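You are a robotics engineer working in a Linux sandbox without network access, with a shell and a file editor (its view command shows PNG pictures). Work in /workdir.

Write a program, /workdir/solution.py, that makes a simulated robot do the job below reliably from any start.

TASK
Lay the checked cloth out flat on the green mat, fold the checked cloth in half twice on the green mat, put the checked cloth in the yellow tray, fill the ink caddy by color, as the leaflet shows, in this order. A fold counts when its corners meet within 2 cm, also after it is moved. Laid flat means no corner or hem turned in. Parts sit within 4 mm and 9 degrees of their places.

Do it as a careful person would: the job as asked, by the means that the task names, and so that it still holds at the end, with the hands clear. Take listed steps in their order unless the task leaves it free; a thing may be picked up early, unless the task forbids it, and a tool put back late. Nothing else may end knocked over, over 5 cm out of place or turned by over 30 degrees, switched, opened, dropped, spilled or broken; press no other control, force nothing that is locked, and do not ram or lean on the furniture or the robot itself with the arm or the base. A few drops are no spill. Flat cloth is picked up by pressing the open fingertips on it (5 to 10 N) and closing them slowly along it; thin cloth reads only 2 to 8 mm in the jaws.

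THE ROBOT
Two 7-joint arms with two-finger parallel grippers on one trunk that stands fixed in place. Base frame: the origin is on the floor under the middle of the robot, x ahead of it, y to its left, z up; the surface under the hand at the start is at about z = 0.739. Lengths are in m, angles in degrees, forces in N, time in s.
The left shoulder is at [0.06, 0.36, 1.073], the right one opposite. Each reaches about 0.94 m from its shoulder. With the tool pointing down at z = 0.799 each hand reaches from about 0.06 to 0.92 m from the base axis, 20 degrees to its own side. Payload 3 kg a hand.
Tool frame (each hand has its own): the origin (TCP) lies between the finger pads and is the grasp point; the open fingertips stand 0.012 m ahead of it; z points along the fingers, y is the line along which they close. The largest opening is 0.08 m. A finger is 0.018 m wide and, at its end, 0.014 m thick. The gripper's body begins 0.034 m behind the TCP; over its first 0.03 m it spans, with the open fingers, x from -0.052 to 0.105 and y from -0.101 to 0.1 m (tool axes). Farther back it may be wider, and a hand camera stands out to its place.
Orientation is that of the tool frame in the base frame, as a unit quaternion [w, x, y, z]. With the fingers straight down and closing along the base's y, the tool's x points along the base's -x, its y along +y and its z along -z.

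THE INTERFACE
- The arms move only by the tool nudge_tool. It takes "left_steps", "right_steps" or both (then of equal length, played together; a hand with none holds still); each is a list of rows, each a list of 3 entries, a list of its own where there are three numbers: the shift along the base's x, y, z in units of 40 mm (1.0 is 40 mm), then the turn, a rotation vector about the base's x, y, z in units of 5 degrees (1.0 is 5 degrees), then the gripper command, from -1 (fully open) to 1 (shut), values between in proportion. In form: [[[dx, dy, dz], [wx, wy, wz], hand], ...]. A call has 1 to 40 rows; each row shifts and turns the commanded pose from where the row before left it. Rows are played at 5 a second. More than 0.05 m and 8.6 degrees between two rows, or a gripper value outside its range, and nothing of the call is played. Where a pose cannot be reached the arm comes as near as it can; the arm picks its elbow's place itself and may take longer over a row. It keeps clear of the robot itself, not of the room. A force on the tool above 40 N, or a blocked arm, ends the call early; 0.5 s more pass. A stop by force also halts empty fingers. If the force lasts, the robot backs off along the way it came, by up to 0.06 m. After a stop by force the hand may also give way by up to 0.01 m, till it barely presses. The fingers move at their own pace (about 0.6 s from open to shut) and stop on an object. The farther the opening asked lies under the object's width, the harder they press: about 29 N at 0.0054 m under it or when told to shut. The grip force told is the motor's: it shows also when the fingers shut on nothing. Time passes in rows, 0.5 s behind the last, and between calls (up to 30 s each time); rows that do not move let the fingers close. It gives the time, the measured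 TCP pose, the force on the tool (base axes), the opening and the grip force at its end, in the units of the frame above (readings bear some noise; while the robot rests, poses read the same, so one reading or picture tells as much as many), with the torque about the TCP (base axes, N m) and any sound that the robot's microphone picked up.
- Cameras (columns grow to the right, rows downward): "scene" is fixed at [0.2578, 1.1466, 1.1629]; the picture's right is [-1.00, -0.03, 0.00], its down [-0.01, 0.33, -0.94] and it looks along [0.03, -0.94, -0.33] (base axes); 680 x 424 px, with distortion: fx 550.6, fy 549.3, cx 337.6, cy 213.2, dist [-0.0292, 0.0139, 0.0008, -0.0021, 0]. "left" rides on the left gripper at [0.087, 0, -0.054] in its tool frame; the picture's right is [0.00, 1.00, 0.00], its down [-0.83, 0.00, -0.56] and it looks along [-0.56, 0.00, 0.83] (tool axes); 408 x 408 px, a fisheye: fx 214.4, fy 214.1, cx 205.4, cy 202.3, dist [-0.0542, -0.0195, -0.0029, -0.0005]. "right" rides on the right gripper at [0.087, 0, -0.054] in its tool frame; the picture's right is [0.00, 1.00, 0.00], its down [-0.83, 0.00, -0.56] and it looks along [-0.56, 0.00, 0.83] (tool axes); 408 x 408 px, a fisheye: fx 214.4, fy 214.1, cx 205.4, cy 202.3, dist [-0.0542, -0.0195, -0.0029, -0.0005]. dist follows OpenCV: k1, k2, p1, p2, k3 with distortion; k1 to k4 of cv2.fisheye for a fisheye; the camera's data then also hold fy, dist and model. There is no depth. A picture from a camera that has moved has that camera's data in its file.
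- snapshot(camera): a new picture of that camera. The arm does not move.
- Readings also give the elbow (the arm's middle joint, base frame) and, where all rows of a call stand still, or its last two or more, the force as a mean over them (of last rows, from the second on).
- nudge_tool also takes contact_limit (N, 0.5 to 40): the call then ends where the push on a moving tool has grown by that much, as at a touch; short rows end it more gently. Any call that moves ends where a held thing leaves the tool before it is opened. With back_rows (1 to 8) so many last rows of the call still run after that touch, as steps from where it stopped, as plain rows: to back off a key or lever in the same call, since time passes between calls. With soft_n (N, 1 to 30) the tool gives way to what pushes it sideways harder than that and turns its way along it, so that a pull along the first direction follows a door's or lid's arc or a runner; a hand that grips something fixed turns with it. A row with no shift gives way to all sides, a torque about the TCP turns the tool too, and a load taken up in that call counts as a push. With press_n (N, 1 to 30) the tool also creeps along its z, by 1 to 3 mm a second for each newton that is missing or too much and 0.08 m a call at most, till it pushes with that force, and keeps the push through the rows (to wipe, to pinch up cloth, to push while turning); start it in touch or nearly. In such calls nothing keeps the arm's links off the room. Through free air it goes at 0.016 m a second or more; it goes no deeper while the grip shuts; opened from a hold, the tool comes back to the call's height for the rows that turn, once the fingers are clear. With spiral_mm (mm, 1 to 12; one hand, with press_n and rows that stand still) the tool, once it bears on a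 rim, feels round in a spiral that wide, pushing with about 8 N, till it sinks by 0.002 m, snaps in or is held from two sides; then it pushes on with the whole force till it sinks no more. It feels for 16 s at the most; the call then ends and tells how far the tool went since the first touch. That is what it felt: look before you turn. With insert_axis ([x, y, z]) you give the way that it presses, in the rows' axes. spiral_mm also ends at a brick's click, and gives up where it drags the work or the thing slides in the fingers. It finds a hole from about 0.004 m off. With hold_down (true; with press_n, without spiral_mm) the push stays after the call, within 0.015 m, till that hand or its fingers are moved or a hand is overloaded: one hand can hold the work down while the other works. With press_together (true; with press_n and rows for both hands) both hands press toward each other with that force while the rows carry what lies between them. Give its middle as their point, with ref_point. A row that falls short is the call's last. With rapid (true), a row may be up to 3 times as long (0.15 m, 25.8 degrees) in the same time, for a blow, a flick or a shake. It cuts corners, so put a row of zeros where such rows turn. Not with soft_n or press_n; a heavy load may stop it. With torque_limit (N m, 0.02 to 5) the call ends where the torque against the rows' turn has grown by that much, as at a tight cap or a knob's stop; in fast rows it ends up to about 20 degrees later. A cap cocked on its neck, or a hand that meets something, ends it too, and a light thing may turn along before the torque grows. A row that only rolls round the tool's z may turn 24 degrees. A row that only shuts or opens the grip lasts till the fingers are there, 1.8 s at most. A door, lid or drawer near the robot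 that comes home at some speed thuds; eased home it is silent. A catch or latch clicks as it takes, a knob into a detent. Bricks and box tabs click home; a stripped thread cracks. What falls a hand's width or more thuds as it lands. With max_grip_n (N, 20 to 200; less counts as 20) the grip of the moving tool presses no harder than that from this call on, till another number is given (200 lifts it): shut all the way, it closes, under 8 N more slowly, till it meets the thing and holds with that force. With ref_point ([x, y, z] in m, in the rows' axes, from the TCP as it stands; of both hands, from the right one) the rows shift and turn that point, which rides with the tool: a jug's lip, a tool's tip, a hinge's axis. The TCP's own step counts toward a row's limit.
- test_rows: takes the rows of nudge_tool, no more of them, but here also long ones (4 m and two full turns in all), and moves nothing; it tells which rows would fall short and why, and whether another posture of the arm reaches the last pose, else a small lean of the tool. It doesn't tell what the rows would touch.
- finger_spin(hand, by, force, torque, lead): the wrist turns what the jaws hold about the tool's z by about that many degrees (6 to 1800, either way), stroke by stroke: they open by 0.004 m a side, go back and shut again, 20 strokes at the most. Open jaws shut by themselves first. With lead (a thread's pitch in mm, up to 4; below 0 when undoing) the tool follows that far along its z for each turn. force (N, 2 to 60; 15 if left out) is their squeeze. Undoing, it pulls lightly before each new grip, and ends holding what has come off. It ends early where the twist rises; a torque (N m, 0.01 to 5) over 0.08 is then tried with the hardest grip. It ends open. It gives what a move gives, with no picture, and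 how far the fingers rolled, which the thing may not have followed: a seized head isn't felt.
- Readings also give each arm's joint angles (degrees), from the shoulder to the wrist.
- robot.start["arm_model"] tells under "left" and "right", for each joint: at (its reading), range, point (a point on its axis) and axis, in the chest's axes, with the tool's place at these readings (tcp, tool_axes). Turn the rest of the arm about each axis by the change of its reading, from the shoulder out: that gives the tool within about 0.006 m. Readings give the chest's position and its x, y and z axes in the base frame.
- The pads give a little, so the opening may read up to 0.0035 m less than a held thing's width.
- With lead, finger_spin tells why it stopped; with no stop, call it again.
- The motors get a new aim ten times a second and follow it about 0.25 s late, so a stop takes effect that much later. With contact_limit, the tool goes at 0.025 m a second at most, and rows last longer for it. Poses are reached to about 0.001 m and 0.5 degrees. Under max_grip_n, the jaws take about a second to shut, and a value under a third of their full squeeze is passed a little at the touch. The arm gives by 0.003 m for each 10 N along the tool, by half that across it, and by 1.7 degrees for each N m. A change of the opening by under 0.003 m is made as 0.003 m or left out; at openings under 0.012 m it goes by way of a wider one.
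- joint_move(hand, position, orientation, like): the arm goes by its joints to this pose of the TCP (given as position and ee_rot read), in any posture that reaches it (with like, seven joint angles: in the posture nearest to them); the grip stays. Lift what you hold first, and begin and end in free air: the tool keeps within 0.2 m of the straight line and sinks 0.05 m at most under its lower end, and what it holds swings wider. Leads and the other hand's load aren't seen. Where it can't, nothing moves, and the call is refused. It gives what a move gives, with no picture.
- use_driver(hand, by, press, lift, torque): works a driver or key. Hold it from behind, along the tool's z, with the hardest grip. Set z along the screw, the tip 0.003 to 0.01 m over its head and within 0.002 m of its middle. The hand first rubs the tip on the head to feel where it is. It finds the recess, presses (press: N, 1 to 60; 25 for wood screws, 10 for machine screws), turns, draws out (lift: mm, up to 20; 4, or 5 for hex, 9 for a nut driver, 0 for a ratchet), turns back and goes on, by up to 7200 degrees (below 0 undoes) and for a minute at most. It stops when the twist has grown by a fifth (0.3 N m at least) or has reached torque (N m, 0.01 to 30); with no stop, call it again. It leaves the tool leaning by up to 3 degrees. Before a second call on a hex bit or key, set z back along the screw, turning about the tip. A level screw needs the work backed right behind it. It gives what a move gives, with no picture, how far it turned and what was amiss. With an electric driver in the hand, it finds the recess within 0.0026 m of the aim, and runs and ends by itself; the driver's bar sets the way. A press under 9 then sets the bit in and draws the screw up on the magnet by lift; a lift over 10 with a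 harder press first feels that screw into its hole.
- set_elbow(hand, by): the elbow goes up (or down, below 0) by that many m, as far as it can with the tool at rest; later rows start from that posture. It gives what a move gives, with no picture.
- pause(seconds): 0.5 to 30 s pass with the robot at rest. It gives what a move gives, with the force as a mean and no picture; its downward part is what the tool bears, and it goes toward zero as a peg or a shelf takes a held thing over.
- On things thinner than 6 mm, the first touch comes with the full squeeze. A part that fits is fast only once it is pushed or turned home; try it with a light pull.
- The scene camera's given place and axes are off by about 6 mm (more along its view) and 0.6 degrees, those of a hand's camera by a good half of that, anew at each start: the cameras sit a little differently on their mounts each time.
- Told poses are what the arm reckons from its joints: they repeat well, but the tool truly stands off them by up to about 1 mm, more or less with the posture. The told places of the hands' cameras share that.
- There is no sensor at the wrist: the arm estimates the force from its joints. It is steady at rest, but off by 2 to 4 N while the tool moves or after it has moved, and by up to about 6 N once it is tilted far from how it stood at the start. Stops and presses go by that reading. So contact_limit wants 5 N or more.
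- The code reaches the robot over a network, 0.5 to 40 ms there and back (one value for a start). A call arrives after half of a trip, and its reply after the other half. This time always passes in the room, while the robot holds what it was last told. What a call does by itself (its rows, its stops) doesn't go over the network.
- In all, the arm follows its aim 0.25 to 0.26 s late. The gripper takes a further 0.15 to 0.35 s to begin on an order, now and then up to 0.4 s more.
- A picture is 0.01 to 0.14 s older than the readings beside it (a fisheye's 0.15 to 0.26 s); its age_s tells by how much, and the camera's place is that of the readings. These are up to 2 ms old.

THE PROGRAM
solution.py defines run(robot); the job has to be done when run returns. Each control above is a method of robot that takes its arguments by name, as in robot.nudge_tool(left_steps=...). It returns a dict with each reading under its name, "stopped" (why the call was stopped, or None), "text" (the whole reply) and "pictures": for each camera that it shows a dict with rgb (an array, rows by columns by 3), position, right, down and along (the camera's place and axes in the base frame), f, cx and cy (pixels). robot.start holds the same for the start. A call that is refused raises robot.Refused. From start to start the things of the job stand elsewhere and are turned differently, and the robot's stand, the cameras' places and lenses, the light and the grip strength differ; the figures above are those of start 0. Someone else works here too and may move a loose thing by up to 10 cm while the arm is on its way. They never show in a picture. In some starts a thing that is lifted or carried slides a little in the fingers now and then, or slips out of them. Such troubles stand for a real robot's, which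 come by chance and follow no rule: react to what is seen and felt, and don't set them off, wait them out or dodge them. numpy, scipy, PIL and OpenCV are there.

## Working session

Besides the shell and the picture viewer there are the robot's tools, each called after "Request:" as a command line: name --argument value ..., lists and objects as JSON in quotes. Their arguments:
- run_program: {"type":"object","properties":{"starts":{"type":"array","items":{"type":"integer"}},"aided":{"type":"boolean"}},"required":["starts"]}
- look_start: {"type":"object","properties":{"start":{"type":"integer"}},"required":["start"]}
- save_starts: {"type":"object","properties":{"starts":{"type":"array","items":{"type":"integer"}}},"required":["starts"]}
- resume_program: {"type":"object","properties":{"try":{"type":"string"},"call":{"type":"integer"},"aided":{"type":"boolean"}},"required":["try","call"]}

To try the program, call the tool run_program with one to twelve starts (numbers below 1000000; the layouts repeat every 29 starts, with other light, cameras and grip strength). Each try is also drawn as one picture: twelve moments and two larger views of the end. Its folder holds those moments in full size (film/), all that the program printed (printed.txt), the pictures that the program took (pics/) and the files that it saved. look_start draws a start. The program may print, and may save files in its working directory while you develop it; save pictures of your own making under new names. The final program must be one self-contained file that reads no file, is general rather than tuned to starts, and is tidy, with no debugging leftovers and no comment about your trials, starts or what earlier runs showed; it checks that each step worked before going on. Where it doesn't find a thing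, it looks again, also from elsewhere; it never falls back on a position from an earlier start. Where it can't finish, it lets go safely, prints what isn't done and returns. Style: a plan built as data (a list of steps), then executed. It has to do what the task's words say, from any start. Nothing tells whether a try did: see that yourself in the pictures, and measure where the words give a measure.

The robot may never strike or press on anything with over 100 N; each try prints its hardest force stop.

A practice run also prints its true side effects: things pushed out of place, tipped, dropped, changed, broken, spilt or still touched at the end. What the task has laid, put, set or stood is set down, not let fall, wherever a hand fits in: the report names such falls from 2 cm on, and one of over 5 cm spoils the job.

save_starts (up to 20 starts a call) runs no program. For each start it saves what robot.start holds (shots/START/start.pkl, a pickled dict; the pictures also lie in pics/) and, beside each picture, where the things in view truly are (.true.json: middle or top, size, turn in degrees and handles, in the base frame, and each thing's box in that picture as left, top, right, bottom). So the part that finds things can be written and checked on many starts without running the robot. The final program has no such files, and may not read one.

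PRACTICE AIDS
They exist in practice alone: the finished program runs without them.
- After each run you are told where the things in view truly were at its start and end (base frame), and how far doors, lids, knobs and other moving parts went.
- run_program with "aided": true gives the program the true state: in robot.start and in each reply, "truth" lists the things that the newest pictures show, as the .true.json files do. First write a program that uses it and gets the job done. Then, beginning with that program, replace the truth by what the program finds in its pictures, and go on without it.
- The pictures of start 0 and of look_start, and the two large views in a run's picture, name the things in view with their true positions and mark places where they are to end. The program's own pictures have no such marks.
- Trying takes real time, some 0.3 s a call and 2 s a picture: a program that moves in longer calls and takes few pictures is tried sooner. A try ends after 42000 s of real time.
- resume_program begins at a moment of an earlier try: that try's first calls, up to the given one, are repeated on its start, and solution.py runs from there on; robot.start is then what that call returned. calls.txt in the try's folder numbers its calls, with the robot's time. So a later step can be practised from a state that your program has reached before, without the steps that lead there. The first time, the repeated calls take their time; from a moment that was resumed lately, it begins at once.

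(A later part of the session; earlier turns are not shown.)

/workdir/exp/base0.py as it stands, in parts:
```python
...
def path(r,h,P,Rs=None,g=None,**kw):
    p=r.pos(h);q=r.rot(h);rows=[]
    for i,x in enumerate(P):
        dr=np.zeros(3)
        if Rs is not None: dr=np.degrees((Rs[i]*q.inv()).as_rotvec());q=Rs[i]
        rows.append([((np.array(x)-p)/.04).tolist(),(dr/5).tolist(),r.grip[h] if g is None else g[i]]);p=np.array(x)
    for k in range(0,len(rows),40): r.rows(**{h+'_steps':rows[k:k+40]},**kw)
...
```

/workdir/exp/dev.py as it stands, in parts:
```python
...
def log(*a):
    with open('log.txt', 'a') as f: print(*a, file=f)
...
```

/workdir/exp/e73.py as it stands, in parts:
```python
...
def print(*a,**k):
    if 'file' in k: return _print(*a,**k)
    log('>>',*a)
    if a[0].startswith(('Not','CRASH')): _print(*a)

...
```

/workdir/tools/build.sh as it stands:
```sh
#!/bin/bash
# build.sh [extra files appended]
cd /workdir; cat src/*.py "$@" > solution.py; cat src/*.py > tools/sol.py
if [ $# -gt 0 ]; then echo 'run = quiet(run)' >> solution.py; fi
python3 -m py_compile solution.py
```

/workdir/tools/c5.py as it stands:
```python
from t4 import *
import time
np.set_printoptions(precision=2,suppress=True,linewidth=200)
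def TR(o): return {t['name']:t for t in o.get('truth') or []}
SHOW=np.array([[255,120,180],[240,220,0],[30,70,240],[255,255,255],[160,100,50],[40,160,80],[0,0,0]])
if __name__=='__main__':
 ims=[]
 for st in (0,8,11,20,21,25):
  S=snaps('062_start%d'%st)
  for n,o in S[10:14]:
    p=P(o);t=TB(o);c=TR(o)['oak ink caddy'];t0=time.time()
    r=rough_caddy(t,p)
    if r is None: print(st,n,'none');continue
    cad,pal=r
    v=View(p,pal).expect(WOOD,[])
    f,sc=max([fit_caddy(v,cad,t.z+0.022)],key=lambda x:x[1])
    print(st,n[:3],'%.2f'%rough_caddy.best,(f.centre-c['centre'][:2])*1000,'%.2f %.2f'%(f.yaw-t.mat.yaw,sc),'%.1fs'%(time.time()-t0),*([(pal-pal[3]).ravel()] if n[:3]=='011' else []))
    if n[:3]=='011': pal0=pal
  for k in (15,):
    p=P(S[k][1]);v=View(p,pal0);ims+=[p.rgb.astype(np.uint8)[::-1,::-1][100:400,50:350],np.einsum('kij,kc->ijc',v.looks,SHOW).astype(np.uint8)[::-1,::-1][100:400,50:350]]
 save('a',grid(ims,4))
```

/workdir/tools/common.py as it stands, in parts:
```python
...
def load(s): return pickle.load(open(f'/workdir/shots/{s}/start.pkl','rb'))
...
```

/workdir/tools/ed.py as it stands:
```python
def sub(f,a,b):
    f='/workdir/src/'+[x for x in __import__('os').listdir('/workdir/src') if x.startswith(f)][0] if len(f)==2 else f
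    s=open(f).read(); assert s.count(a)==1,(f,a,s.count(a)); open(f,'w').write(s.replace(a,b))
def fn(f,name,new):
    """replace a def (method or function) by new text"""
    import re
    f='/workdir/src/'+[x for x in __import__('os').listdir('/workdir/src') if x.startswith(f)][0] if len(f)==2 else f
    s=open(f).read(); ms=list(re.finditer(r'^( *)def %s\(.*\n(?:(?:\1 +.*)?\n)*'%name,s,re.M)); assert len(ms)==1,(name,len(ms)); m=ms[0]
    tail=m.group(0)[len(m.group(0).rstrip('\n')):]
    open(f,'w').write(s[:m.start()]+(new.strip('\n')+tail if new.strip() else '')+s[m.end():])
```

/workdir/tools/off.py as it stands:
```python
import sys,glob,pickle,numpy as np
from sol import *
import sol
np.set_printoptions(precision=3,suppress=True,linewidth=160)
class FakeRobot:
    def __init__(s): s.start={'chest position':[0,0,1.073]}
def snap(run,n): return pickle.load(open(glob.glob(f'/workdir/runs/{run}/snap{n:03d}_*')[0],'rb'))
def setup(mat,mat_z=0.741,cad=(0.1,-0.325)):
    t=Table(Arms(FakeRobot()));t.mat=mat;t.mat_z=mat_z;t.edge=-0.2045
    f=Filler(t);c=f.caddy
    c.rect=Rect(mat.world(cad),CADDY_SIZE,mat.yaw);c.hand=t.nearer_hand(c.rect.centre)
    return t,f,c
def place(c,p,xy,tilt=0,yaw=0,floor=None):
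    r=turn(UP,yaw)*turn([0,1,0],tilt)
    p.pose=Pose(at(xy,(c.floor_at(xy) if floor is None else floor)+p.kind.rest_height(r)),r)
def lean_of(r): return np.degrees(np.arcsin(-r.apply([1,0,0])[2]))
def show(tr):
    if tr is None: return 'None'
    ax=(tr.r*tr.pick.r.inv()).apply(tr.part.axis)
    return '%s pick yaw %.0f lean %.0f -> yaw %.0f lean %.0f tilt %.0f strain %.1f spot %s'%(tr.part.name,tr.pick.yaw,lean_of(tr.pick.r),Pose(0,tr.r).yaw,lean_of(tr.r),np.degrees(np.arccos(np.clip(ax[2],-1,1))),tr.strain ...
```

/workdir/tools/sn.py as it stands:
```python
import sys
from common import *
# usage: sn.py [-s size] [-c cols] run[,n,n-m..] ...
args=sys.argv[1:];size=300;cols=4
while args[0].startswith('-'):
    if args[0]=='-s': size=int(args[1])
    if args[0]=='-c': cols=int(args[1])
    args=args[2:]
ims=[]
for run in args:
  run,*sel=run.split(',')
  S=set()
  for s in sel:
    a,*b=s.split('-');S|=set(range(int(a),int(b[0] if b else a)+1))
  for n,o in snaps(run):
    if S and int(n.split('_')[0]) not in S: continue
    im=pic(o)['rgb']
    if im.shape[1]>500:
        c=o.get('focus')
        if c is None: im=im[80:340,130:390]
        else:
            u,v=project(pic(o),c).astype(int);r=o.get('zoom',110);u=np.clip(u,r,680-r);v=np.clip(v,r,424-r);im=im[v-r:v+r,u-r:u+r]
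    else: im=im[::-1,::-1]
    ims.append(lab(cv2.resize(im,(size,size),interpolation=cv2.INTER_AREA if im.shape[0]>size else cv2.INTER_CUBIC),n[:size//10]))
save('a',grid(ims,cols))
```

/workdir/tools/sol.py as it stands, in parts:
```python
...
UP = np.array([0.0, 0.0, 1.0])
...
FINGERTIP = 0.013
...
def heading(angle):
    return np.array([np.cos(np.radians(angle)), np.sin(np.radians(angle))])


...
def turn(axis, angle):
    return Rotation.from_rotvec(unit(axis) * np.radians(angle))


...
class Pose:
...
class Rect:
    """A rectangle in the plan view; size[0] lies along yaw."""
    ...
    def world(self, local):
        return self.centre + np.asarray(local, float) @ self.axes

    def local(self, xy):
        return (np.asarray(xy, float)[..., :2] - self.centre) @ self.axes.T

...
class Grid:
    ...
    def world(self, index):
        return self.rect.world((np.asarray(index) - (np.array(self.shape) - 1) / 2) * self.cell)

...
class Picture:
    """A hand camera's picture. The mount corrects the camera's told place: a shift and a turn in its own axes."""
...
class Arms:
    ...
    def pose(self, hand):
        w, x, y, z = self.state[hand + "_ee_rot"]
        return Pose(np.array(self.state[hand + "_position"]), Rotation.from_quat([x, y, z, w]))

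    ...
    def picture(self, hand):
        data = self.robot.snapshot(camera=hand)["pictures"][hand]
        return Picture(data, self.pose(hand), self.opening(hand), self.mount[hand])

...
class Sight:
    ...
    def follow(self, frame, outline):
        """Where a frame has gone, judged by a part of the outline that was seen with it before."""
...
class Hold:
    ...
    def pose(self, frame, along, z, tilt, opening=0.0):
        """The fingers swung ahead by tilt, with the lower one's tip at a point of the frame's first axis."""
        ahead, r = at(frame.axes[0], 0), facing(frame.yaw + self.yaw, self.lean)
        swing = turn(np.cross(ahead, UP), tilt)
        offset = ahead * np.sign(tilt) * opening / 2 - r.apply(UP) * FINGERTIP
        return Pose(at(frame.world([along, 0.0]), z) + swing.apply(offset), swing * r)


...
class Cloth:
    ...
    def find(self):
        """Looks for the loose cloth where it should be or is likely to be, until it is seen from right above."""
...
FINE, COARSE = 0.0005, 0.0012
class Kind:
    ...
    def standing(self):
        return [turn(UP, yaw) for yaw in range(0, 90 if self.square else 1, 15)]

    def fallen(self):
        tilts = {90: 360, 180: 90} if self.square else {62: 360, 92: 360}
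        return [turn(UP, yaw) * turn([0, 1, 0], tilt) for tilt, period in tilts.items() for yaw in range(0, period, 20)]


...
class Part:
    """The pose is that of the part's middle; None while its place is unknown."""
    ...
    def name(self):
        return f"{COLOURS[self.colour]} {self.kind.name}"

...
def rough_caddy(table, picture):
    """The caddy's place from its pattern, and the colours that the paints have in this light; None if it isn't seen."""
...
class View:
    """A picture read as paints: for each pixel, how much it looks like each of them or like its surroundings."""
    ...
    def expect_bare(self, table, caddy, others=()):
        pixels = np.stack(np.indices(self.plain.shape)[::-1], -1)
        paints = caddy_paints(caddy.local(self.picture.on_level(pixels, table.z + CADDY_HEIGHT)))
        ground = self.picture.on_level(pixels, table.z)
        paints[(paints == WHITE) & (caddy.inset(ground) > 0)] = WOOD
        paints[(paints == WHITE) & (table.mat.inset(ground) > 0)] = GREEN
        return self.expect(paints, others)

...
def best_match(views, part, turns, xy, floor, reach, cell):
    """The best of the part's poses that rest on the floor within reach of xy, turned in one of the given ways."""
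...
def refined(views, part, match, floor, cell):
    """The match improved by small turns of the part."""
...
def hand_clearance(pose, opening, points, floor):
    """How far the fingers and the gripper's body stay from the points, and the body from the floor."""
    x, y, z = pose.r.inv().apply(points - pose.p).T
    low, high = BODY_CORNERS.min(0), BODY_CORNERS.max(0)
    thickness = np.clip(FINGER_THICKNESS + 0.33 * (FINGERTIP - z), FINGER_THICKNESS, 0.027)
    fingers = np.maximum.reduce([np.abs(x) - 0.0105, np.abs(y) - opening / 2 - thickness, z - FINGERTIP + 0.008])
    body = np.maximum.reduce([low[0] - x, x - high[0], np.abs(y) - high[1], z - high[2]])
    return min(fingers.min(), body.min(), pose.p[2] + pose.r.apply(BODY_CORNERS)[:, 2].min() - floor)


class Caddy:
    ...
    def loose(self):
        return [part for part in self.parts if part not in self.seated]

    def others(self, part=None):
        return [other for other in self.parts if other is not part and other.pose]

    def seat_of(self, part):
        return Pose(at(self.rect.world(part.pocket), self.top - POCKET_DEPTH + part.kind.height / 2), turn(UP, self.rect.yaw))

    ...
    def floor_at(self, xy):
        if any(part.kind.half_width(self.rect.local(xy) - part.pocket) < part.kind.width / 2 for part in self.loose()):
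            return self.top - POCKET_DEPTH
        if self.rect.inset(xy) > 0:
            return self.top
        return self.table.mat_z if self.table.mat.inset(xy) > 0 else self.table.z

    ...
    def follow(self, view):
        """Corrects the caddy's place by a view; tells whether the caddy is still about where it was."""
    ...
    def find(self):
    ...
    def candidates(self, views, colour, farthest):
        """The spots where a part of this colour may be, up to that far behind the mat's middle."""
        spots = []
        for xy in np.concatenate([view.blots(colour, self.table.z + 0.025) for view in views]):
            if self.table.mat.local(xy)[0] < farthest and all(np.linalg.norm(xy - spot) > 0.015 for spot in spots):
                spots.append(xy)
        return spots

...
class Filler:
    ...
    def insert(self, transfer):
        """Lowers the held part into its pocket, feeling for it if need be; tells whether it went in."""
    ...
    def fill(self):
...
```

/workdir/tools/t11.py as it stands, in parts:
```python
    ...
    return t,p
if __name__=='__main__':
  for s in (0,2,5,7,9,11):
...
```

```bash
cd /workdir && for s in 233 237 239 240; do echo "== $s"; grep -v "seated\|caddy \[\|set down" runs/123_start$s/log.txt | sed -n '4,$p' | tail -16 | cut -c1-150; done
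```

```text
== 233
956 c516 #220 parts [-1,0,0] [0,-3,0] [-1,-2,1] tilt 88/90 [0,-2,0] [0,-1,0] [-1,-3,0] [0,-1,-1] [-1,-2,-1] [-1,-3,-1]
  T blue refill w22 s14 yaw -12 lean 20 -> 49 -56 strain 8.0 [-90,-100]
981 c518 #221 blue refill True [-1,-1,1] tilt 88/90 0.62 0.67 yaw -12 lean 21
1098 c585 #249 parts [0,-1,0] [0,-2,0] [0,1,0] [0,-1,0] [0,-2,0] [0,-3,0] [0,-1,-1] [0,-2,-1] [0,-3,-1]
1125 c587 #250 blue refill True [2,-1,0] 0.37 0.69 yaw 3 lean -0
DROP c596 #251 blue refill 0.71 [-23,34,52] 0
>> Trouble: the blue refill is not in the fingers as it should be
1239 c659 #281 parts [0,-1,0] [0,-2,0] [2,-2,0] [0,-2,0] [0,-1,0] [-1,-3,0] [-1,0,-1] [-1,-2,-1] [0,-2,-1]
  T blue refill w22 s14 yaw 2 lean 0 -> -10 0 strain -2.4 [-90,-100]
1265 c661 #282 blue refill True [2,-1,0] 0.41 0.66 yaw 3 lean -0
1377 c727 #310 parts [0,-1,0] [1,-2,0] [0,0,0] [0,-2,0] [0,-1,0] [0,-2,0] [0,-1,-1] [0,-2,-1] [-1,-2,-1]
1404 c729 #311 blue refill True [2,-1,0] 0.36 0.71 yaw 3 lean 0
DROP c738 #312 blue refill 0.80 [-12,21,52] 0
>> Trouble: the blue refill is not in the fingers as it should be
1522 c801 #342 parts [0,-1,0] [0,-2,0] [2,-2,0] [0,-1,0] [0,-1,0] [-1,-3,0] [0,-1,-1] [-1,-2,-1] [-1,-3,-1]
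>> CRASH RuntimeError('clock cap') [('attempt', 2122), ('act', 2356), ('fill', 2085), ('_nt2', 2370)]
== 237
868 c592 #219 parts [-1,1,-1] [0,-1,-1] [0,-1,-1] [-1,-1,-1] [0,0,0] [0,0,0] [-1,0,0]
875 c594 #220 blue refill True [2,0,-1] 0.55 0.61 yaw -6 lean -0
   !! 884.6 _cr.carry.fake heard: thud
DROP c604 #221 blue refill 0.49 [8,100,31] 0
>> Trouble: the blue refill is not in the fingers as it should be
922 c639 #236 parts [1,-2,-1] [0,-1,-1] [0,-1,-1] [0,-1,-1] [0,-1,0] [0,0,0] [-1,0,0]
928 c641 #237 blue refill True [2,0,-1] 0.59 0.69 yaw -35 lean -0
>> Trouble: the fingers met something beside the blue refill
973 c682 #254 parts [0,1,-1] [0,-1,-1] [0,0,-1] [0,0,-1] [0,0,0] [0,0,0] [-1,1,0]
976 c684 #255 blue refill True [2,0,-1] 0.56 0.68 yaw -35 lean 0
>> Trouble: the fingers met something beside the blue refill
1036 c737 #278 parts [1,1,-1] [0,-1,-1] [0,0,-1] [-1,-1,-1] [0,0,0] [1,0,0] [-1,0,0]
1039 c739 #279 blue refill True [1,0,-1] 0.57 0.70 yaw -35 lean -0
>> Trouble: the fingers met something beside the blue refill
>> Done: take the hands clear
>> Not done: fill the ink caddy by colour
== 239
415 c256 #106 parts NONE [-53,190,17] tilt 48/90 [0,1,0] [1,0,0] [0,1,0] [0,0,-1] [0,-1,-1] [0,1,-1]
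>> Trouble: the fingers find no way to the blue refill
548 c332 #141 parts NONE [-49,191,17] tilt 50/90 [0,0,0] [1,1,0] [0,1,0] [0,0,-1] [0,0,-1] [0,0,-1]
  T blue refill w22 s14 yaw -178 lean -40 -> -32 7 strain 3.6 [-90,-60]
582 c336 #142 blue refill False [-49,191,17] tilt 50/90 -0.23 0.16 yaw -178 lean -40
>> Trouble: the blue refill is no longer where it was
716 c415 #177 parts NONE [-49,193,16] tilt 51/90 [0,1,0] [0,1,0] [0,0,0] [-1,0,-1] [0,0,-1] [-1,0,-1]
  T blue refill w22 s14 yaw -164 lean -40 -> -32 12 strain 2.5 [-90,-60]
745 c419 #178 blue refill False [-49,193,16] tilt 51/90 -0.15 0.10 yaw -164 lean -40
>> Trouble: the blue refill is no longer where it was
860 c497 #213 parts NONE [-51,190,17] tilt 47/90 [0,1,0] [0,0,0] [0,0,0] [-1,-1,-1] [0,0,-1] [1,0,-1]
  T blue refill w22 s14 yaw -180 lean -40 -> -34 7 strain 3.1 [-90,-80]
896 c501 #214 blue refill False [-51,190,17] tilt 47/90 -0.19 0.18 yaw -180 lean -40
>> Trouble: the blue refill is no longer where it was
>> Done: take the hands clear
>> Not done: fill the ink caddy by colour
== 240
  T yellow dauber w22 s14 yaw 2 lean 0 -> -24 0 strain -2.4 [-10,-100]
1014 c642 #244 yellow dauber True [1,1,0] -0.03 0.48 yaw 2 lean -0
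1213 c719 #276 parts NONE [-1,0,0] [-1,-1,0] [0,-1,-1] [0,-1,-1] [0,0,-1]
1245 c721 #277 yellow dauber False [46,-57,0] -0.95 0.11 yaw 2 lean 0
>> Trouble: the yellow dauber is no longer where it was
1374 c793 #310 parts [0,-2,4] tilt 89/78 [-1,0,0] [0,0,0] [-1,0,-1] [-1,-1,-1] [-1,0,-1]
  T pink dauber w22 s14 yaw 28 lean 14 -> -59 -56 strain 12.0 [10,-140]
1406 c795 #311 pink dauber True [-9,-6,10] tilt 75/78 0.43 0.37 yaw 28 lean 14
1449 c832 #324 parts [-1,0,0] [0,0,0] [0,-1,0] [0,-1,-1] [0,-1,-1] [0,0,-1]
1458 c834 #325 pink dauber True [1,0,0] 0.83 0.59 yaw 2 lean 0
   !! 1474.8 fill.move.insert the right tool went since the first touch: [0.001, 0.0004, -0.009] | stopped in row 3 (right hand): it sank an
1480 c849 #328 blue dauber True [0,0,0] 0.68 0.78 yaw 2 lean 0
DROP c859 #329 blue dauber 0.72 [-164,-33,13] 95
>> Trouble: the blue dauber is not in the fingers as it should be
1525 c894 #344 parts [0,0,0] [0,-1,0] tilt 96/95 [0,-1,-1] [0,0,-1] [0,-1,-1]
>> CRASH RuntimeError('clock cap') [('attempt', 2122), ('act', 2356), ('fill', 2085), ('_nt2', 2370)]
```

```bash
cd /workdir && for r in runs/117_* runs/119_* runs/121_*; do n=$(grep -c "not in the fingers" $r/log.txt); [ $n -gt 0 ] && { echo "== $r"; grep -A12 "not in the fingers" $r/log.txt | grep "Trouble\|parts" | cut -c1-130; }; done; ls -d runs/117_* runs/119_* runs/121_* | wc -l
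```

```text
== runs/117_start21
>> Trouble: the yellow refill is not in the fingers
493 c301 #91 parts [-2,0,-1] tilt 90/90 [0,0,-1] [-1,0,-1] [0,1,-1] [0,0,-1] [0,0,-1] [-1,0,-1]
>> Trouble: the yellow cube is not in the fingers
== runs/119_start208
>> Trouble: the yellow refill is not in the fingers
489 c311 #91 parts [1,0,0] [0,1,0] [1,0,0] [1,0,0] [0,0,0] [1,0,0] [0,1,0] [0,0,0]
>> Trouble: the blue refill is not in the fingers
>> Trouble: the blue refill is not in the fingers
765 c447 #140 parts NONE [1,0,0] [0,1,0] [0,-1,0] [0,1,0] [0,1,0] [-1,1,0]
== runs/119_start217
>> Trouble: the yellow refill is not in the fingers
419 c269 #78 parts [1,0,0] [0,0,0] [0,0,0] [0,0,0] [-1,0,-1] [0,-1,-1] [-1,0,-2] tilt 0/4
== runs/121_start218
>> Trouble: the yellow refill is not in the fingers as it should be
186 c119 #41 parts [0,0,0] tilt 90/90 [0,0,-1] [0,0,-1] [1,0,-1] [0,1,-1] [0,0,-1] [0,0,-1]
>> Trouble: the pink cube is not in the fingers as it should be
== runs/121_start224
>> Trouble: the blue cube is not in the fingers as it should be
>> Trouble: the yellow cube is not in the fingers as it should be
34
```

```bash
cd /workdir && sed -n '110,305p' src/70_parts.py; grep -h "take.touch_down" runs/123_start235/moves.txt runs/123_start237/moves.txt | grep "stopped\|touch" | tail -8 | cut -c1-330
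```

```text
    doubled = np.stack([(down ** 2 - right ** 2).sum(-1), 2 * (down * right).sum(-1)], -1)
    return doubled / ((down ** 2 + right ** 2).sum(-1, keepdims=True) + np.float32(faint ** 2))


def caddy_paints(local):
    """The paints of the empty caddy's top, at points in its own axes."""
    paints = np.where((np.abs(local) < CADDY_SIZE / 2).all(-1), WOOD, WHITE)
    for colour, column in enumerate(COLUMNS):
        for row in BAR_ROWS:
            paints[(np.abs(local - [row, column]) < BAR_SIZE / 2).all(-1)] = colour
        for kind in KINDS:
            paints[kind.half_width(local - [kind.row, column]) < kind.width / 2 + 0.001] = colour
    return paints


@cache
def caddy_edges(swing):
    """The edges of the caddy's top when it is turned by swing: the crosswise ones and the lengthwise ones."""
    paints = caddy_paints(Grid(Rect(np.zeros(2), CADDY_SIZE + 0.008, -swing), FINE).xy)
    lines = edge_field(cv2.GaussianBlur((paints == WOOD) * 1.0, (0, 0), 1.5)[..., None], 0.6)
    return lines * (lines[..., :1] > 0), lines * (lines[..., :1] < 0)


def rough_caddy(table, picture):
    """The caddy's place from its pattern, and the colours that the paints have in this light; None if it isn't seen."""
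    grid = Grid(Rect(picture.eye[:2], np.full(2, 0.6), table.mat.yaw), 0.003)
    rgb, seen = picture.colours(at(grid.xy, table.z + CADDY_HEIGHT))
    shades = chroma(without_cast(rgb, seen))
    shades[~seen] = 0
    best, caddy = 0.55, None
    for yaw in table.mat.yaw + np.arange(-180, 180, 3):
        patch = Grid(Rect(np.zeros(2), np.full(2, 0.201), table.mat.yaw - yaw), grid.cell)
        match = cv2.matchTemplate(shades, chroma(USUAL_PAINTS)[caddy_paints(patch.xy)], cv2.TM_CCOEFF_NORMED)
        if match.max() > best:
            corner = np.array(np.unravel_index(match.argmax(), match.shape))
            best, caddy = match.max(), Rect(grid.world(corner + (patch.shape[0] - 1) / 2), CADDY_SIZE, yaw)
    if caddy is None:
        return None
    paints = caddy_paints(caddy.local(grid.xy))
    near = seen & (caddy.inset(grid.xy) > -0.03) & (table.mat.inset(grid.xy) < -0.005)
    samples = [rgb[grid.grown(near & (paints == paint), -0.003)] for paint in range(GREEN)]
    if min(map(len, samples)) < 20:
        return None
    palette = np.array([np.median(sample, 0) for sample in samples])
    return caddy, np.vstack([palette, USUAL_PAINTS[GREEN] * palette[WHITE] / USUAL_PAINTS[WHITE]])


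class View:
    """A picture read as paints: for each pixel, how much it looks like each of them or like its surroundings."""

    def __init__(self, picture, palette):
        self.picture = picture
        balance = palette[WHITE].mean() / palette[WHITE]
        rgb = cv2.GaussianBlur(picture.rgb, (0, 0), 0.7) * balance
        self.tones = np.log(rgb + 20)
        shades, pure = chroma(rgb), chroma(palette * balance)[:, None, None]
        strength = np.clip((shades * pure).sum(-1) / ((pure ** 2).sum(-1) + 1e-6), 0.75, 1.4)
        surroundings = chroma(cv2.medianBlur(picture.rgb.astype(np.uint8), 141) * balance)
        distances = ((shades - np.concatenate([strength[..., None] * pure, surroundings[None]])) ** 2).sum(-1)
        dark = np.clip(2.5 - 12 * rgb.max(-1) / np.percentile(rgb[picture.clear > 0], 85), 0, 1)
        *looks, self.plain = np.exp((distances.min(0) - distances) / 0.025) * (1 - dark)
        self.looks = np.array([*looks, dark], np.float32)
        self.free = self.gains = None

    def expect(self, paints, others=()):
        """Sets what each paint would explain beyond the expected ones, leaving out what other parts cover."""
        free = np.ones(self.plain.shape, np.uint8)
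        for part in others:
            cv2.fillConvexPoly(free, cv2.convexHull(np.round(self.picture.pixels(part.surface())).astype(np.int32)), 0)
        self.free = cv2.erode(free, None, iterations=2) * self.picture.clear
        expected = np.take_along_axis(self.looks, np.broadcast_to(paints, free.shape)[None], 0)[0]
        self.gains = (self.looks - np.maximum(expected, self.plain)) * self.free
        self.gains[WHITE] = 0
        return self

    def expect_bare(self, table, caddy, others=()):
        pixels = np.stack(np.indices(self.plain.shape)[::-1], -1)
        paints = caddy_paints(caddy.local(self.picture.on_level(pixels, table.z + CADDY_HEIGHT)))
        ground = self.picture.on_level(pixels, table.z)
        paints[(paints == WHITE) & (caddy.inset(ground) > 0)] = WOOD
        paints[(paints == WHITE) & (table.mat.inset(ground) > 0)] = GREEN
        return self.expect(paints, others)

    def read(self, image, points):
        return cv2.remap(image.astype(np.float32), self.picture.pixels(points).astype(np.float32), None, cv2.INTER_LINEAR)

    def blots(self, colour, z):
        """The spots of the level z where this colour shows and is not expected."""
        found = ndimage.binary_opening(self.gains[colour] > 0.4)
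        count, _, stats, middles = cv2.connectedComponentsWithStats(found.astype(np.uint8))
        spots = self.picture.on_level(middles[1:][stats[1:, cv2.CC_STAT_AREA] > 40], z)
        return spots[np.linalg.norm(spots - self.picture.eye, axis=1) < 1.45 * (self.picture.eye[2] - z), :2]

    def fit_caddy(self, caddy, z):
        """The caddy's place near the given one, and the share of its lengthwise or crosswise edges, if less, that show."""
        grid = Grid(Rect(caddy.centre, CADDY_SIZE + 0.022, caddy.yaw), FINE)
        free = self.read(self.free, at(grid.xy, z))
        edges = edge_field(self.read(self.tones, at(grid.xy, z)), 0.08) * free[..., None]
        fits = []
        for swing in np.arange(-3, 3.1, 0.5):
            shares = np.array([cv2.matchTemplate(edges, lines, cv2.TM_CCORR)
                               / (cv2.matchTemplate(free, np.linalg.norm(lines, axis=-1), cv2.TM_CCORR) + 25)
                               for lines in caddy_edges(swing)])
            both = shares.mean(0)
            peak = ndimage.center_of_mass(np.exp((both - both.max()) / 0.02))
            moved = Rect(caddy.world((peak - (np.array(both.shape) - 1) / 2) * FINE), CADDY_SIZE, caddy.yaw + swing)
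            fits.append((both.max(), moved, shares.min(0).flat[both.argmax()]))
        return max(fits, key=lambda fit: fit[0])[1:]


class Window:
    """A small square of a view about a point, in which a part's drawing is tried at many places at once."""

    def __init__(self, view, centre, half, cell):
        self.eye, self.centre, self.cell = view.picture.eye, centre, cell
        self.along = unit(centre - self.eye)
        across = unit(np.cross(self.along, view.picture.axes[:, 1]))
        self.axes = np.array([across, np.cross(self.along, across)])
        points = self.points(half)
        self.free = view.read(view.free, points)
        self.gains = [view.read(gain, points) for gain in view.gains]
        self.blur = max(0.7, np.linalg.norm(centre - self.eye) / view.picture.focal[0] / cell)
        self.edges = edge_field(view.read(view.tones, points), 0.05 / self.blur) * self.free[..., None]

    def points(self, half):
        steps = np.arange(-round(half / self.cell), round(half / self.cell) + 1) * self.cell
        return self.centre + np.stack(np.meshgrid(steps, steps, indexing="ij"), -1) @ self.axes

    def drawing(self, kind, r):
        """The paints that the part would show at the window's centre."""
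        points = self.points(kind.radius + 0.003)
        rays = (points - self.eye) / np.linalg.norm(self.centre - self.eye) @ r.as_matrix()
        points = (points - self.centre) @ r.as_matrix()
        depths = np.full(points.shape[:2] + (1,), kind.radius)
        for depth in np.arange(kind.radius, -kind.radius, -self.cell):
            depths[kind.contains(points + depth * rays)] = depth
        return kind.paint_at(points + depths * rays)

    def evidence(self, part, r, middles):
        """For each place of the part's middle: painted area borne out and in view, outline borne out and in view."""
        paints = self.drawing(part.kind, r)
        masks = {paint: (paints == paint).astype(np.float32) for paint in (OWN, WOOD, DARK, WHITE, AIR)}
        lines = edge_field(cv2.GaussianBlur(np.dstack(list(masks.values())), (0, 0), self.blur), 1 / self.blur)

        def tried(image, pattern):
            return cv2.matchTemplate(image, pattern, cv2.TM_CCORR) * self.cell ** 2

        painted = sum(tried(self.gains[part.colour if paint == OWN else paint], masks[paint]) for paint in (OWN, WOOD, DARK))
        totals = [painted, tried(self.free, masks[OWN] + masks[WOOD] + masks[DARK]),
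                  tried(self.edges, lines), tried(self.free, np.linalg.norm(lines, axis=-1))]
        rays = middles - self.eye
        shifts = rays * ((self.centre - self.eye) @ self.along / (rays @ self.along))[:, None] @ self.axes.T
        index = shifts / self.cell + (len(painted) - 1) / 2
        return np.array([ndimage.map_coordinates(total, index.T, order=1, mode="nearest") for total in totals])


@dataclass
class Match:
    """How well a pose explains the pictures: the shares of the part's paint and of its outline that they bear out."""
    pose: Pose
    paint: float
    outline: float

    @property
    def score(self):
        return 0.3 * self.paint + self.outline


def best_match(views, part, turns, xy, floor, reach, cell):
    """The best of the part's poses that rest on the floor within reach of xy, turned in one of the given ways."""
    spots = Grid(Rect(xy, np.full(2, 2 * reach), 0.0), 0.7 * cell).xy.reshape(-1, 2)
    centre = at(xy, floor + part.kind.rest_height(turns[0]))
    windows = [Window(view, centre, part.kind.radius + 1.5 * reach + 0.008, cell) for view in views]
    windows = [window for window in windows if window.free.mean() > 0.1] or windows[:1]
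    matches = []
    for r in turns:
        middles = at(spots, floor + part.kind.rest_height(r))
        area, shown, outline, drawn = sum(window.evidence(part, r, middles) for window in windows)
        tries = Match(None, area / (shown + 5e-5), outline / (drawn + 5e-6))
        k = tries.score.argmax()
        matches.append(Match(Pose(middles[k], r), tries.paint[k], tries.outline[k]))
    return max(matches, key=lambda match: match.score)


def refined(views, part, match, floor, cell):
    """The match improved by small turns of the part."""
    for step in (8.0, 4.0, 2.0):
        r = match.pose.r
        swings = [turn(UP, 0)]
        if part.kind.square or r.apply(UP)[2] < 0.99:
            swings += [turn(UP, step), turn(UP, -step)]
        if not part.kind.square and r.apply(UP)[2] < 0.99:
            swings += [turn(np.cross(UP, r.apply(UP)), angle) for angle in (step, -step)]
        if len(swings) > 1 or step == 2.0:
            match = best_match(views, part, [swing * r for swing in swings], match.pose.p[:2], floor, 0.004, cell)
    return match
682.1 820 move.take.touch_down.glide {'contact_limit': 7.0} ('right', 15, array([ 0.4888, -0.071 ,  0.7588]), array([ 0.4896, -0.0715,  0.7585]), '0.5', 0.0357, 0.1, [-0.1, 0.7, 0.6], [19.6, 34.7, 4.1, 124.1, -110.8, -0.8, 101.4]) []
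733.8 868 move.take.touch_down.glide {'contact_limit': 7.0} ('right', 12, array([ 0.495 , -0.0689,  0.7704]), array([ 0.4952, -0.069 ,  0.7703]), '0.2', 0.0357, 0.0, [-0.1, 0.5, 0.3], [9.1, 31.7, 21.3, 129.3, -29.1, 23.6, 60.1]) []
810.1 943 move.take.touch_down.glide {'contact_limit': 7.0} ('right', 12, array([ 0.4978, -0.0768,  0.7704]), array([ 0.4979, -0.0762,  0.7693]), '0.5', 0.0365, 0.1, [0.1, 0.2, -0.3], [7.1, 31.9, 22.1, 129.7, -29.7, 23.0, 59.3]) []
832.8 965 move.take.touch_down.glide {'contact_limit': 7.0} ('right', 13, array([ 0.2236, -0.2629,  0.7684]), array([ 0.2237, -0.2638,  0.768 ]), '0.2', 0.0285, 0.0, [2.1, 1.2, 0.6], [-0.6, 25.3, 42.6, 159.5, -52.2, 63.6, 11.7]) []
878.5 1008 move.take.touch_down.glide {'contact_limit': 7.0} ('right', 12, array([ 0.514 , -0.0997,  0.7704]), array([ 0.5139, -0.0999,  0.7703]), '0.3', 0.0365, 0.0, [0.3, -0.2, 0.5], [1.5, 32.5, 24.5, 129.2, -33.4, 24.0, 58.9]) []
932.6 1053 move.take.touch_down.glide {'contact_limit': 7.0} ('right', 13, array([ 0.5391, -0.2453,  0.7684]), array([ 0.5393, -0.2457,  0.7744]), '0.2', 0.0357, 0.0, [0.4, -0.1, -1.2], [-13.5, 28.3, 22.4, 135.5, -31.1, 20.6, 71.1]) ["stopped in row 13 (right hand): the force on the tool changed by as much as was asked; the comm
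980.9 1097 move.take.touch_down.glide {'contact_limit': 7.0} ('right', 13, array([ 0.539 , -0.2452,  0.7684]), array([ 0.5396, -0.246 ,  0.7745]), '0.1', 0.0357, 0.1, [0.1, 1.5, -0.5], [-16.6, 29.0, 25.1, 135.1, -33.9, 21.8, 72.8]) ["stopped in row 13 (right hand): the force on the tool changed by as much as was asked; the comma
1043.9 1162 move.take.touch_down.glide {'contact_limit': 7.0} ('right', 13, array([ 0.5384, -0.2451,  0.7684]), array([ 0.5385, -0.2451,  0.7745]), '0.2', 0.0365, 0.0, [-0.3, 1.3, -1.0], [-17.2, 29.1, 25.7, 135.1, -35.0, 22.0, 73.9]) ["stopped in row 13 (right hand): the force on the tool changed by as much as was asked; the com
```

```bash
cd /workdir && ls runs/123_start229 | grep "snap0[3-7]" | cut -c5-40 | tr '\n' ' ' | sed 's/take_stock\.//g; s/\.pkl//g; s/_r_/:/g'; grep "DROP" runs/123_start239/log.txt runs/123_start240/log.txt; cd tools; python3 sn.py -s 400 -c 3 123_start229,38 123_start229,42 123_start231,32 123_start239,82 123_start239,83 123_start239,88
```

```text
030:note_seated.view 031:confirm_loose.view 032:insert.view 033:note_seated.view 034:confirm_loose.view 035:carry.fake 036:insert.view 037:seen_in_pockets.find 038:is_filled.seen_in_pockets 039:is_filled.seen_in_pockets 040:seen_in_pockets.find 041:is_filled.seen_in_pockets 042:is_filled.seen_in_pockets 043:find_parts 044:find_parts 045:find_parts 046:find_parts 047:find_parts 048:find_parts 049:find_parts 050:find_parts 051:find_parts 052:find_parts 053:find_parts 054:find_parts 055:find_parts 056:find_parts 057:find_parts 058:find_parts 059:find_parts 060:find_parts 061:find_parts 062:find_parts 063:find_parts 064:find_parts 065:find_parts 066:find_parts 067:find_parts 068:find_parts 069:seen_in_pockets.find 070:find_parts.seen_in_pockets 071:find_parts.seen_in_pockets 072:seen_in_pockets.find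 073:is_filled.seen_in_pockets 074:is_filled.seen_in_pockets 075:seen_in_pockets.find 076:is_filled.seen_in_pockets 077:is_filled.seen_in_pockets 078:find_parts 079:find_parts runs/123_start239/log.txt:DROP c97 #39 pink refill 0.62 [-114,5,11] 90
runs/123_start239/log.txt:DROP c181 #72 blue refill 1.00 [192,-62,11] 90
runs/123_start240/log.txt:DROP c76 #26 blue refill 0.62 [50,-54,32] 97
runs/123_start240/log.txt:DROP c216 #79 blue refill 0.81 [-49,-2,30] 99
runs/123_start240/log.txt:DROP c357 #132 blue refill 0.62 [-21,71,52] 0
runs/123_start240/log.txt:DROP c482 #175 pink dauber 1.00 [-70,38,34] 97
runs/123_start240/log.txt:DROP c569 #211 yellow dauber 1.00 [-21,8,48] 0
runs/123_start240/log.txt:DROP c859 #329 blue dauber 0.72 [-164,-33,13] 95
```

View /workdir/v/a.png

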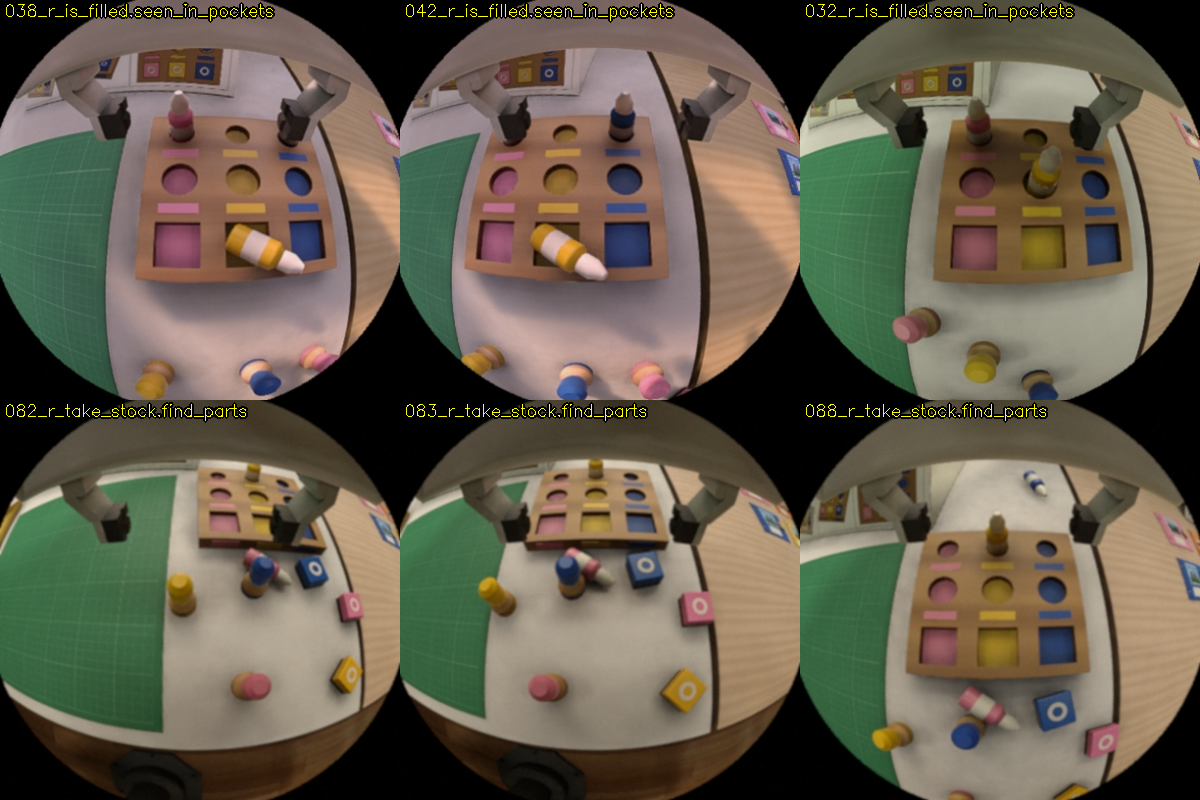

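```bash
cd /workdir && python3 - <<'EOF'
import sys
sys.path.insert(0,'tools')
from ed import *
sub('80','z - FINGERTIP + 0.008])','5 * (z - FINGERTIP)])')
EOF
tools/build.sh; head -12 tools/c6.py; cat > tools/o2.py <<'EOF'
# collect drop cases
from off import *
import re,os
cases=[]
for f in sorted(glob.glob('/workdir/runs/12[23]_*/log.txt')):
    run=f.split('/')[-2]
    names={int(os.path.basename(g)[4:].split('_')[0]):g for g in glob.glob(f'/workdir/runs/{run}/snap*.pkl')}
    for l in open(f):
        m=re.match(r'DROP c\d+ #(\d+) (\w+ \w+) \S+ (\S+) (\d+)',l)
        if not m: continue
        n=int(m[1]);seq=[];find=None;k=n+1;pk=[]
        while k in names and 'confirm_loose' not in names[k] and 'note_seated' not in names[k]:
            b=os.path.basename(names[k])
            if b.endswith('find_parts.pkl'): seq.append(names[k])
            elif seq and 'find_parts.seen' not in b and not b.endswith('.find.pkl'): break
            elif b.endswith('.find.pkl') and not seq: find=names[k]
            elif b.endswith('seen_in_pockets.pkl'): pk.append(names[k])
            k+=1
        if seq and find: cases.append(dict(run=run,n=n,name=m[2],where=m[3],tilt=int(m[4]),find=find,seq=seq,pk=pk[-2:]))
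pickle.dump(cases,open('/workdir/exp/dropcases.pkl','wb'))
print(len(cases))
print(' | '.join('%d %s %s %d v%d'%(i,c['name'],c['where'],c['tilt'],len(c['seq'])) for i,c in enumerate(cases)))
EOF
cd tools; python3 o2.py
```

```text
from c5 import *
import sys
KN={'ink refill':REFILL,'dauber':DAUBER,'ink cube':CUBE}
def tparts(T):
  out={}
  for n,t in T.items():
    c,_,k=n.partition(' ')
    if k in KN and c in COLOURS and t['tilt']<8: out[n]=Part(KN[k],COLOURS.index(c),Pose(np.array(t['centre']),turn(UP,t['yaw'])))
  return out
def calib(S):
  t=TB(S[10][1]);ps=[P(o) for n,o in S[10:16]];cad,pal=rough_caddy(t,ps[0]);ps+=[P(o) for n,o in S[16:] if o['opening']>0.024]
  vs=[View(p,pal).expect(WOOD) for p in ps];m0=S[10][1]['mount']
64
0 blue refill [19,-58,52] 0 v22 | 1 blue refill [50,-66,33] 90 v10 | 2 yellow refill [57,-1,32] 95 v22 | 3 yellow refill [-84,131,13] 90 v8 | 4 yellow refill [-154,321,13] 90 v8 | 5 yellow refill [3,56,43] 0 v11 | 6 yellow refill [-150,25,12] 90 v10 | 7 yellow refill [42,28,53] 0 v26 | 8 yellow refill [147,251,11] 90 v26 | 9 pink refill [19,105,12] 90 v17 | 10 pink refill [-5,23,53] 0 v15 | 11 yellow refill [29,-1,53] 0 v20 | 12 yellow refill [-11,27,34] 90 v8 | 13 yellow refill [-32,109,31] 0 v8 | 14 blue dauber [-168,-68,14] 95 v6 | 15 yellow dauber [-63,-54,32] 111 v18 | 16 yellow dauber [-153,72,14] 95 v6 | 17 yellow dauber [-93,97,14] 95 v8 | 18 yellow dauber [-15,33,49] 0 v17 | 19 yellow dauber [-24,137,16] 96 v8 | 20 pink dauber [-34,32,49] 0 v20 | 21 blue cube [-56,-48,34] 0 v5 | 22 blue refill [8,-67,52] 0 v22 | 23 blue refill [-18,26,52] 0 v22 | 24 blue refill [60,-69,33] 88 v66 | 25 yellow refill [33,29,34] 90 v15 | 26 blue refill [-43,155,14] 90 v10 | 27 pink dauber [-44,21,49] 0 v20 | 28 yellow cube [-67,-5,33] 0 v6 | 29 yellow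 cube [-76,16,33] 0 v5 | 30 yellow refill [-117,-35,11] 90 v15 | 31 blue refill [-24,21,52] 0 v20 | 32 pink refill [35,49,52] 0 v15 | 33 pink refill [13,108,30] 0 v8 | 34 yellow dauber [22,-8,32] 78 v18 | 35 blue refill [24,13,33] 90 v10 | 36 yellow refill [-60,-13,32] 74 v26 | 37 pink refill [14,31,53] 0 v24 | 38 yellow refill [21,2,53] 0 v15 | 39 blue dauber [-54,-42,35] 94 v7 | 40 blue dauber [-62,106,27] 0 v6 | 41 blue dauber [-7,-27,49] 0 v4 | 42 blue cube [-127,-2,12] 0 v2 | 43 yellow refill [3,-1,43] 0 v22 | 44 blue refill [-29,-43,33] 90 v24 | 45 blue refill [-29,42,52] 0 v24 | 46 blue refill [39,-34,52] 0 v24 | 47 blue refill [-23,34,52] 0 v24 | 48 blue refill [-12,21,52] 0 v24 | 49 yellow refill [-127,1,11] 90 v9 | 50 blue refill [-38,7,33] 91 v20 | 51 pink refill [-40,68,53] 0 v26 | 52 pink refill [26,168,14] 90 v10 | 53 yellow refill [-1,147,33] 0 v10 | 54 yellow refill [-28,136,14] 90 v10 | 55 blue refill [8,100,31] 0 v8 | 56 pink refill [-114,5,11] 90 v22 | 57 blue refill [192,-62,11] 90 v24 | 58 blue refill [50,-54,32] 97 v12 | 59 blue refill [-49,-2,30] 99 v12 | 60 blue refill [-21,71,52] 0 v12 | 61 pink dauber [-70,38,34] 97 v24 | 62 yellow dauber [-21,8,48] 0 v22 | 63 blue dauber [-164,-33,13] 95 v8
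```

```bash
cd /workdir && cat > tools/o3.py <<'EOF'
from off import *
import time
from multiprocessing import Pool
cv2.setNumThreads(1)
def P(o):
    return Picture(list(o['pictures'].values())[0],Pose(o['tool'][0],Rotation.from_quat(o['tool'][1])),o['opening'],o['mount'])
L=lambda f:pickle.load(open(f,'rb'))
cases=L('/workdir/exp/dropcases.pkl')
def build(i):
    cs=cases[i];o=L(cs['find']);cen,size,yaw,z=o['table']
    t,f,c=setup(Rect(cen,size,yaw),z)
    c.rect,c.palette=rough_caddy(t,P(o))
    o0=L(sorted(glob.glob('/workdir/runs/%s/snap*fill.find.pkl'%cs['run']))[0]);c.palette=rough_caddy(t,P(o0))[1]
    os_=[L(g) for g in cs['seq']];T={}
    for q in os_:
        for x in q['truth']: T.setdefault(x['name'],{}).update(x)
    for p in c.parts:
        q=T.get(p.name.replace('refill','ink refill').replace('cube','ink cube'))
        if p.name==cs['name']: part,tq=p,q
        elif q:
            p.pose=Pose(np.array(q['centre']),turn(UP,q['yaw']+(90 if q['tilt']>30 else 0))*turn([0,1,0],q['tilt']))
            if np.linalg.norm(p.pose.p-c.seat_of(p).p)<0.007: c.seated.append(p)
    c.follow(View(P(o),c.palette))
    views=[View(P(q),c.palette).expect_bare(t,c.rect,c.others()) for q in os_]
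    return cs,t,f,c,part,tq,views
def one(i):
    cs,t,f,c,part,tq,views=build(i)
    if tq is None: return '%d no truth'%i
    cand=c.candidates(views,part.colour,0.33);nb=len(cand)
    cand+=[c.rect.world(p.pocket) for p in c.loose() if p.colour==part.colour]
    res=[];turns=part.kind.standing()+part.kind.fallen()
    for k,xy in enumerate(cand):
        near=sorted(views,key=lambda v:np.linalg.norm(v.picture.eye[:2]-xy))[:3]
        for floor in {c.floor_at(xy+s) for s in np.r_[[[0,0]],0.012*heading(np.arange(0,360,90)).T]}:
            m=best_match(near,part,turns,xy,floor,0.025,COARSE)
            if m.outline>0.25: m=refined(near,part,m,floor,COARSE)
            d=np.linalg.norm(m.pose.p-tq['centre'])
            oth=min(np.linalg.norm((o.pose.p-m.pose.p)[:2]) for o in c.others())
            res.append((m.paint,m.outline,d,Part(part.kind,0,m.pose).tilt-tq['tilt'],k>=nb,oth,c.rect.local(m.pose.p),t.mat.local(m.pose.p)[0]))
    pickle.dump(res,open('/tmp/o3_%d.pkl'%i,'wb'))
    return i
if __name__=='__main__':
    with Pool(2) as p: print(p.map(one,[int(a) for a in sys.argv[1:]] or range(len(cases)),1))
EOF
cd tools; export OMP_NUM_THREADS=1 OPENBLAS_NUM_THREADS=1; time python3 o3.py | cut -c1-100
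```

```text
[0, 1, 2, 3, 4, 5, 6, 7, 8, 9, 10, 11, 12, 13, 14, 15, 16, 17, 18, 19, 20, 21, 22, 23, 24, 25, 26, 2
real	6m40.212s
user	13m4.039s
sys	0m3.443s
```

```bash
cd /workdir/tools && cat > o4.py <<'EOF'
import pickle,numpy as np
cases=pickle.load(open('/workdir/exp/dropcases.pkl','rb'))
sc=lambda r:r[1]+0.3*r[0]
okn=0
for i,c in enumerate(cases):
    R=pickle.load(open('/tmp/o3_%d.pkl'%i,'rb'))
    good=[r for r in R if r[2]<0.007 and abs(r[3])<15];bad=[r for r in R if not(r[2]<0.007 and abs(r[3])<15)]
    g=max(good,key=sc,default=None);b=max(bad,key=sc,default=None)
    if g and g[0]>0.15 and g[1]>0.55 and (not b or sc(b)<0.5): okn+=1;continue
    print(i,c['name'],c['where'],c['tilt'],'|',g and '%d,%d%s'%(g[0]*100,g[1]*100,'P'*g[4]),'|',b and '%d,%d d%d t%d x%d%s'%(b[0]*100,b[1]*100,b[2]*1000,b[3],b[7]*1000,'P'*b[4]),'' if g and (not b or sc(g)>sc(b)) else '<<<')
print(okn)
EOF
python3 o4.py
```

```text
0 blue refill [19,-58,52] 0 | 21,46 | 16,33 d11 t0 x124 
1 blue refill [50,-66,33] 90 | 49,59 | 43,44 d11 t-6 x157P 
2 yellow refill [57,-1,32] 95 | 21,49P | 18,37 d10 t3 x162 
5 yellow refill [3,56,43] 0 | 14,52 | 3,38 d9 t0 x97 
7 yellow refill [42,28,53] 0 | 68,64 | 68,43 d21 t-7 x107 
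8 yellow refill [147,251,11] 90 | 81,59 | 82,42 d22 t-4 x256 
9 pink refill [19,105,12] 90 | 90,54 | 77,50 d167 t-36 x276 
10 pink refill [-5,23,53] 0 | 53,48 | 45,37 d10 t0 x100 
11 yellow refill [29,-1,53] 0 | 3,51P | -10,26 d10 t0 x134P 
12 yellow refill [-11,27,34] 90 | 53,61 | 50,48 d9 t-4 x95P 
15 yellow dauber [-63,-54,32] 111 | 66,53 | 52,53 d3 t-15 x36 
20 pink dauber [-34,32,49] 0 | 42,46 | 60,29 d488 t91 x-100 
22 blue refill [8,-67,52] 0 | 42,52 | 43,51 d167 t51 x259 
23 blue refill [-18,26,52] 0 | 20,50 | 44,50 d185 t47 x259 <<<
24 blue refill [60,-69,33] 88 | 62,71 | 64,63 d9 t1 x158 
25 yellow refill [33,29,34] 90 | 60,59 | 63,37 d22 t-4 x108 
27 pink dauber [-44,21,49] 0 | 58,40 | 70,32 d521 t90 x-149 
30 yellow refill [-117,-35,11] 90 | 88,70 | 85,50 d21 t-4 x-39 
31 blue refill [-24,21,52] 0 | 32,62 | -5,64 d113 t89 x-15 
32 pink refill [35,49,52] 0 | 34,50 | 64,43 d110 t51 x241 <<<
33 pink refill [13,108,30] 0 | 79,50 | -4,29 d55 t92 x122P 
34 yellow dauber [22,-8,32] 78 | 29,50P | 68,38 d129 t-26 x248 
35 blue refill [24,13,33] 90 | 69,68 | 64,59 d9 t-4 x129 
36 yellow refill [-60,-13,32] 74 | 13,66P | 6,47 d9 t0 x34 
37 pink refill [14,31,53] 0 | 44,44 | 65,33 d167 t48 x273 
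38 yellow refill [21,2,53] 0 | 40,53 | 74,55 d165 t50 x279 <<<
39 blue dauber [-54,-42,35] 94 | 27,57 | 17,47 d1 t-26 x41 
43 yellow refill [3,-1,43] 0 | -1,60 | -11,43 d8 t0 x95 
44 blue refill [-29,-43,33] 90 | 60,65 | 44,53 d194 t-42 x260 
45 blue refill [-29,42,52] 0 | 33,58 | 46,52 d198 t47 x262 
46 blue refill [39,-34,52] 0 | 76,68 | 50,52 d157 t-36 x263 
47 blue refill [-23,34,52] 0 | 32,61 | 48,51 d192 t54 x263 
48 blue refill [-12,21,52] 0 | 36,61 | 48,55 d176 t47 x260 
50 blue refill [-38,7,33] 91 | 80,73 | 78,48 d21 t0 x79 
51 pink refill [-40,68,53] 0 | 50,39 | 52,41 d227 t51 x278 <<<
56 pink refill [-114,5,11] 90 | 81,47 | 79,39 d22 t0 x0 
57 blue refill [192,-62,11] 90 | None | 55,59 d198 t-42 x224 <<<
58 blue refill [50,-54,32] 97 | 61,58 | 58,48 d8 t9 x151P 
59 blue refill [-49,-2,30] 99 | 78,62 | 71,44 d3 t-16 x48 
61 pink dauber [-70,38,34] 97 | 54,46 | 58,39 d248 t-49 x254 
62 yellow dauber [-21,8,48] 0 | 22,48 | 83,35 d330 t51 x317 <<<
23
```

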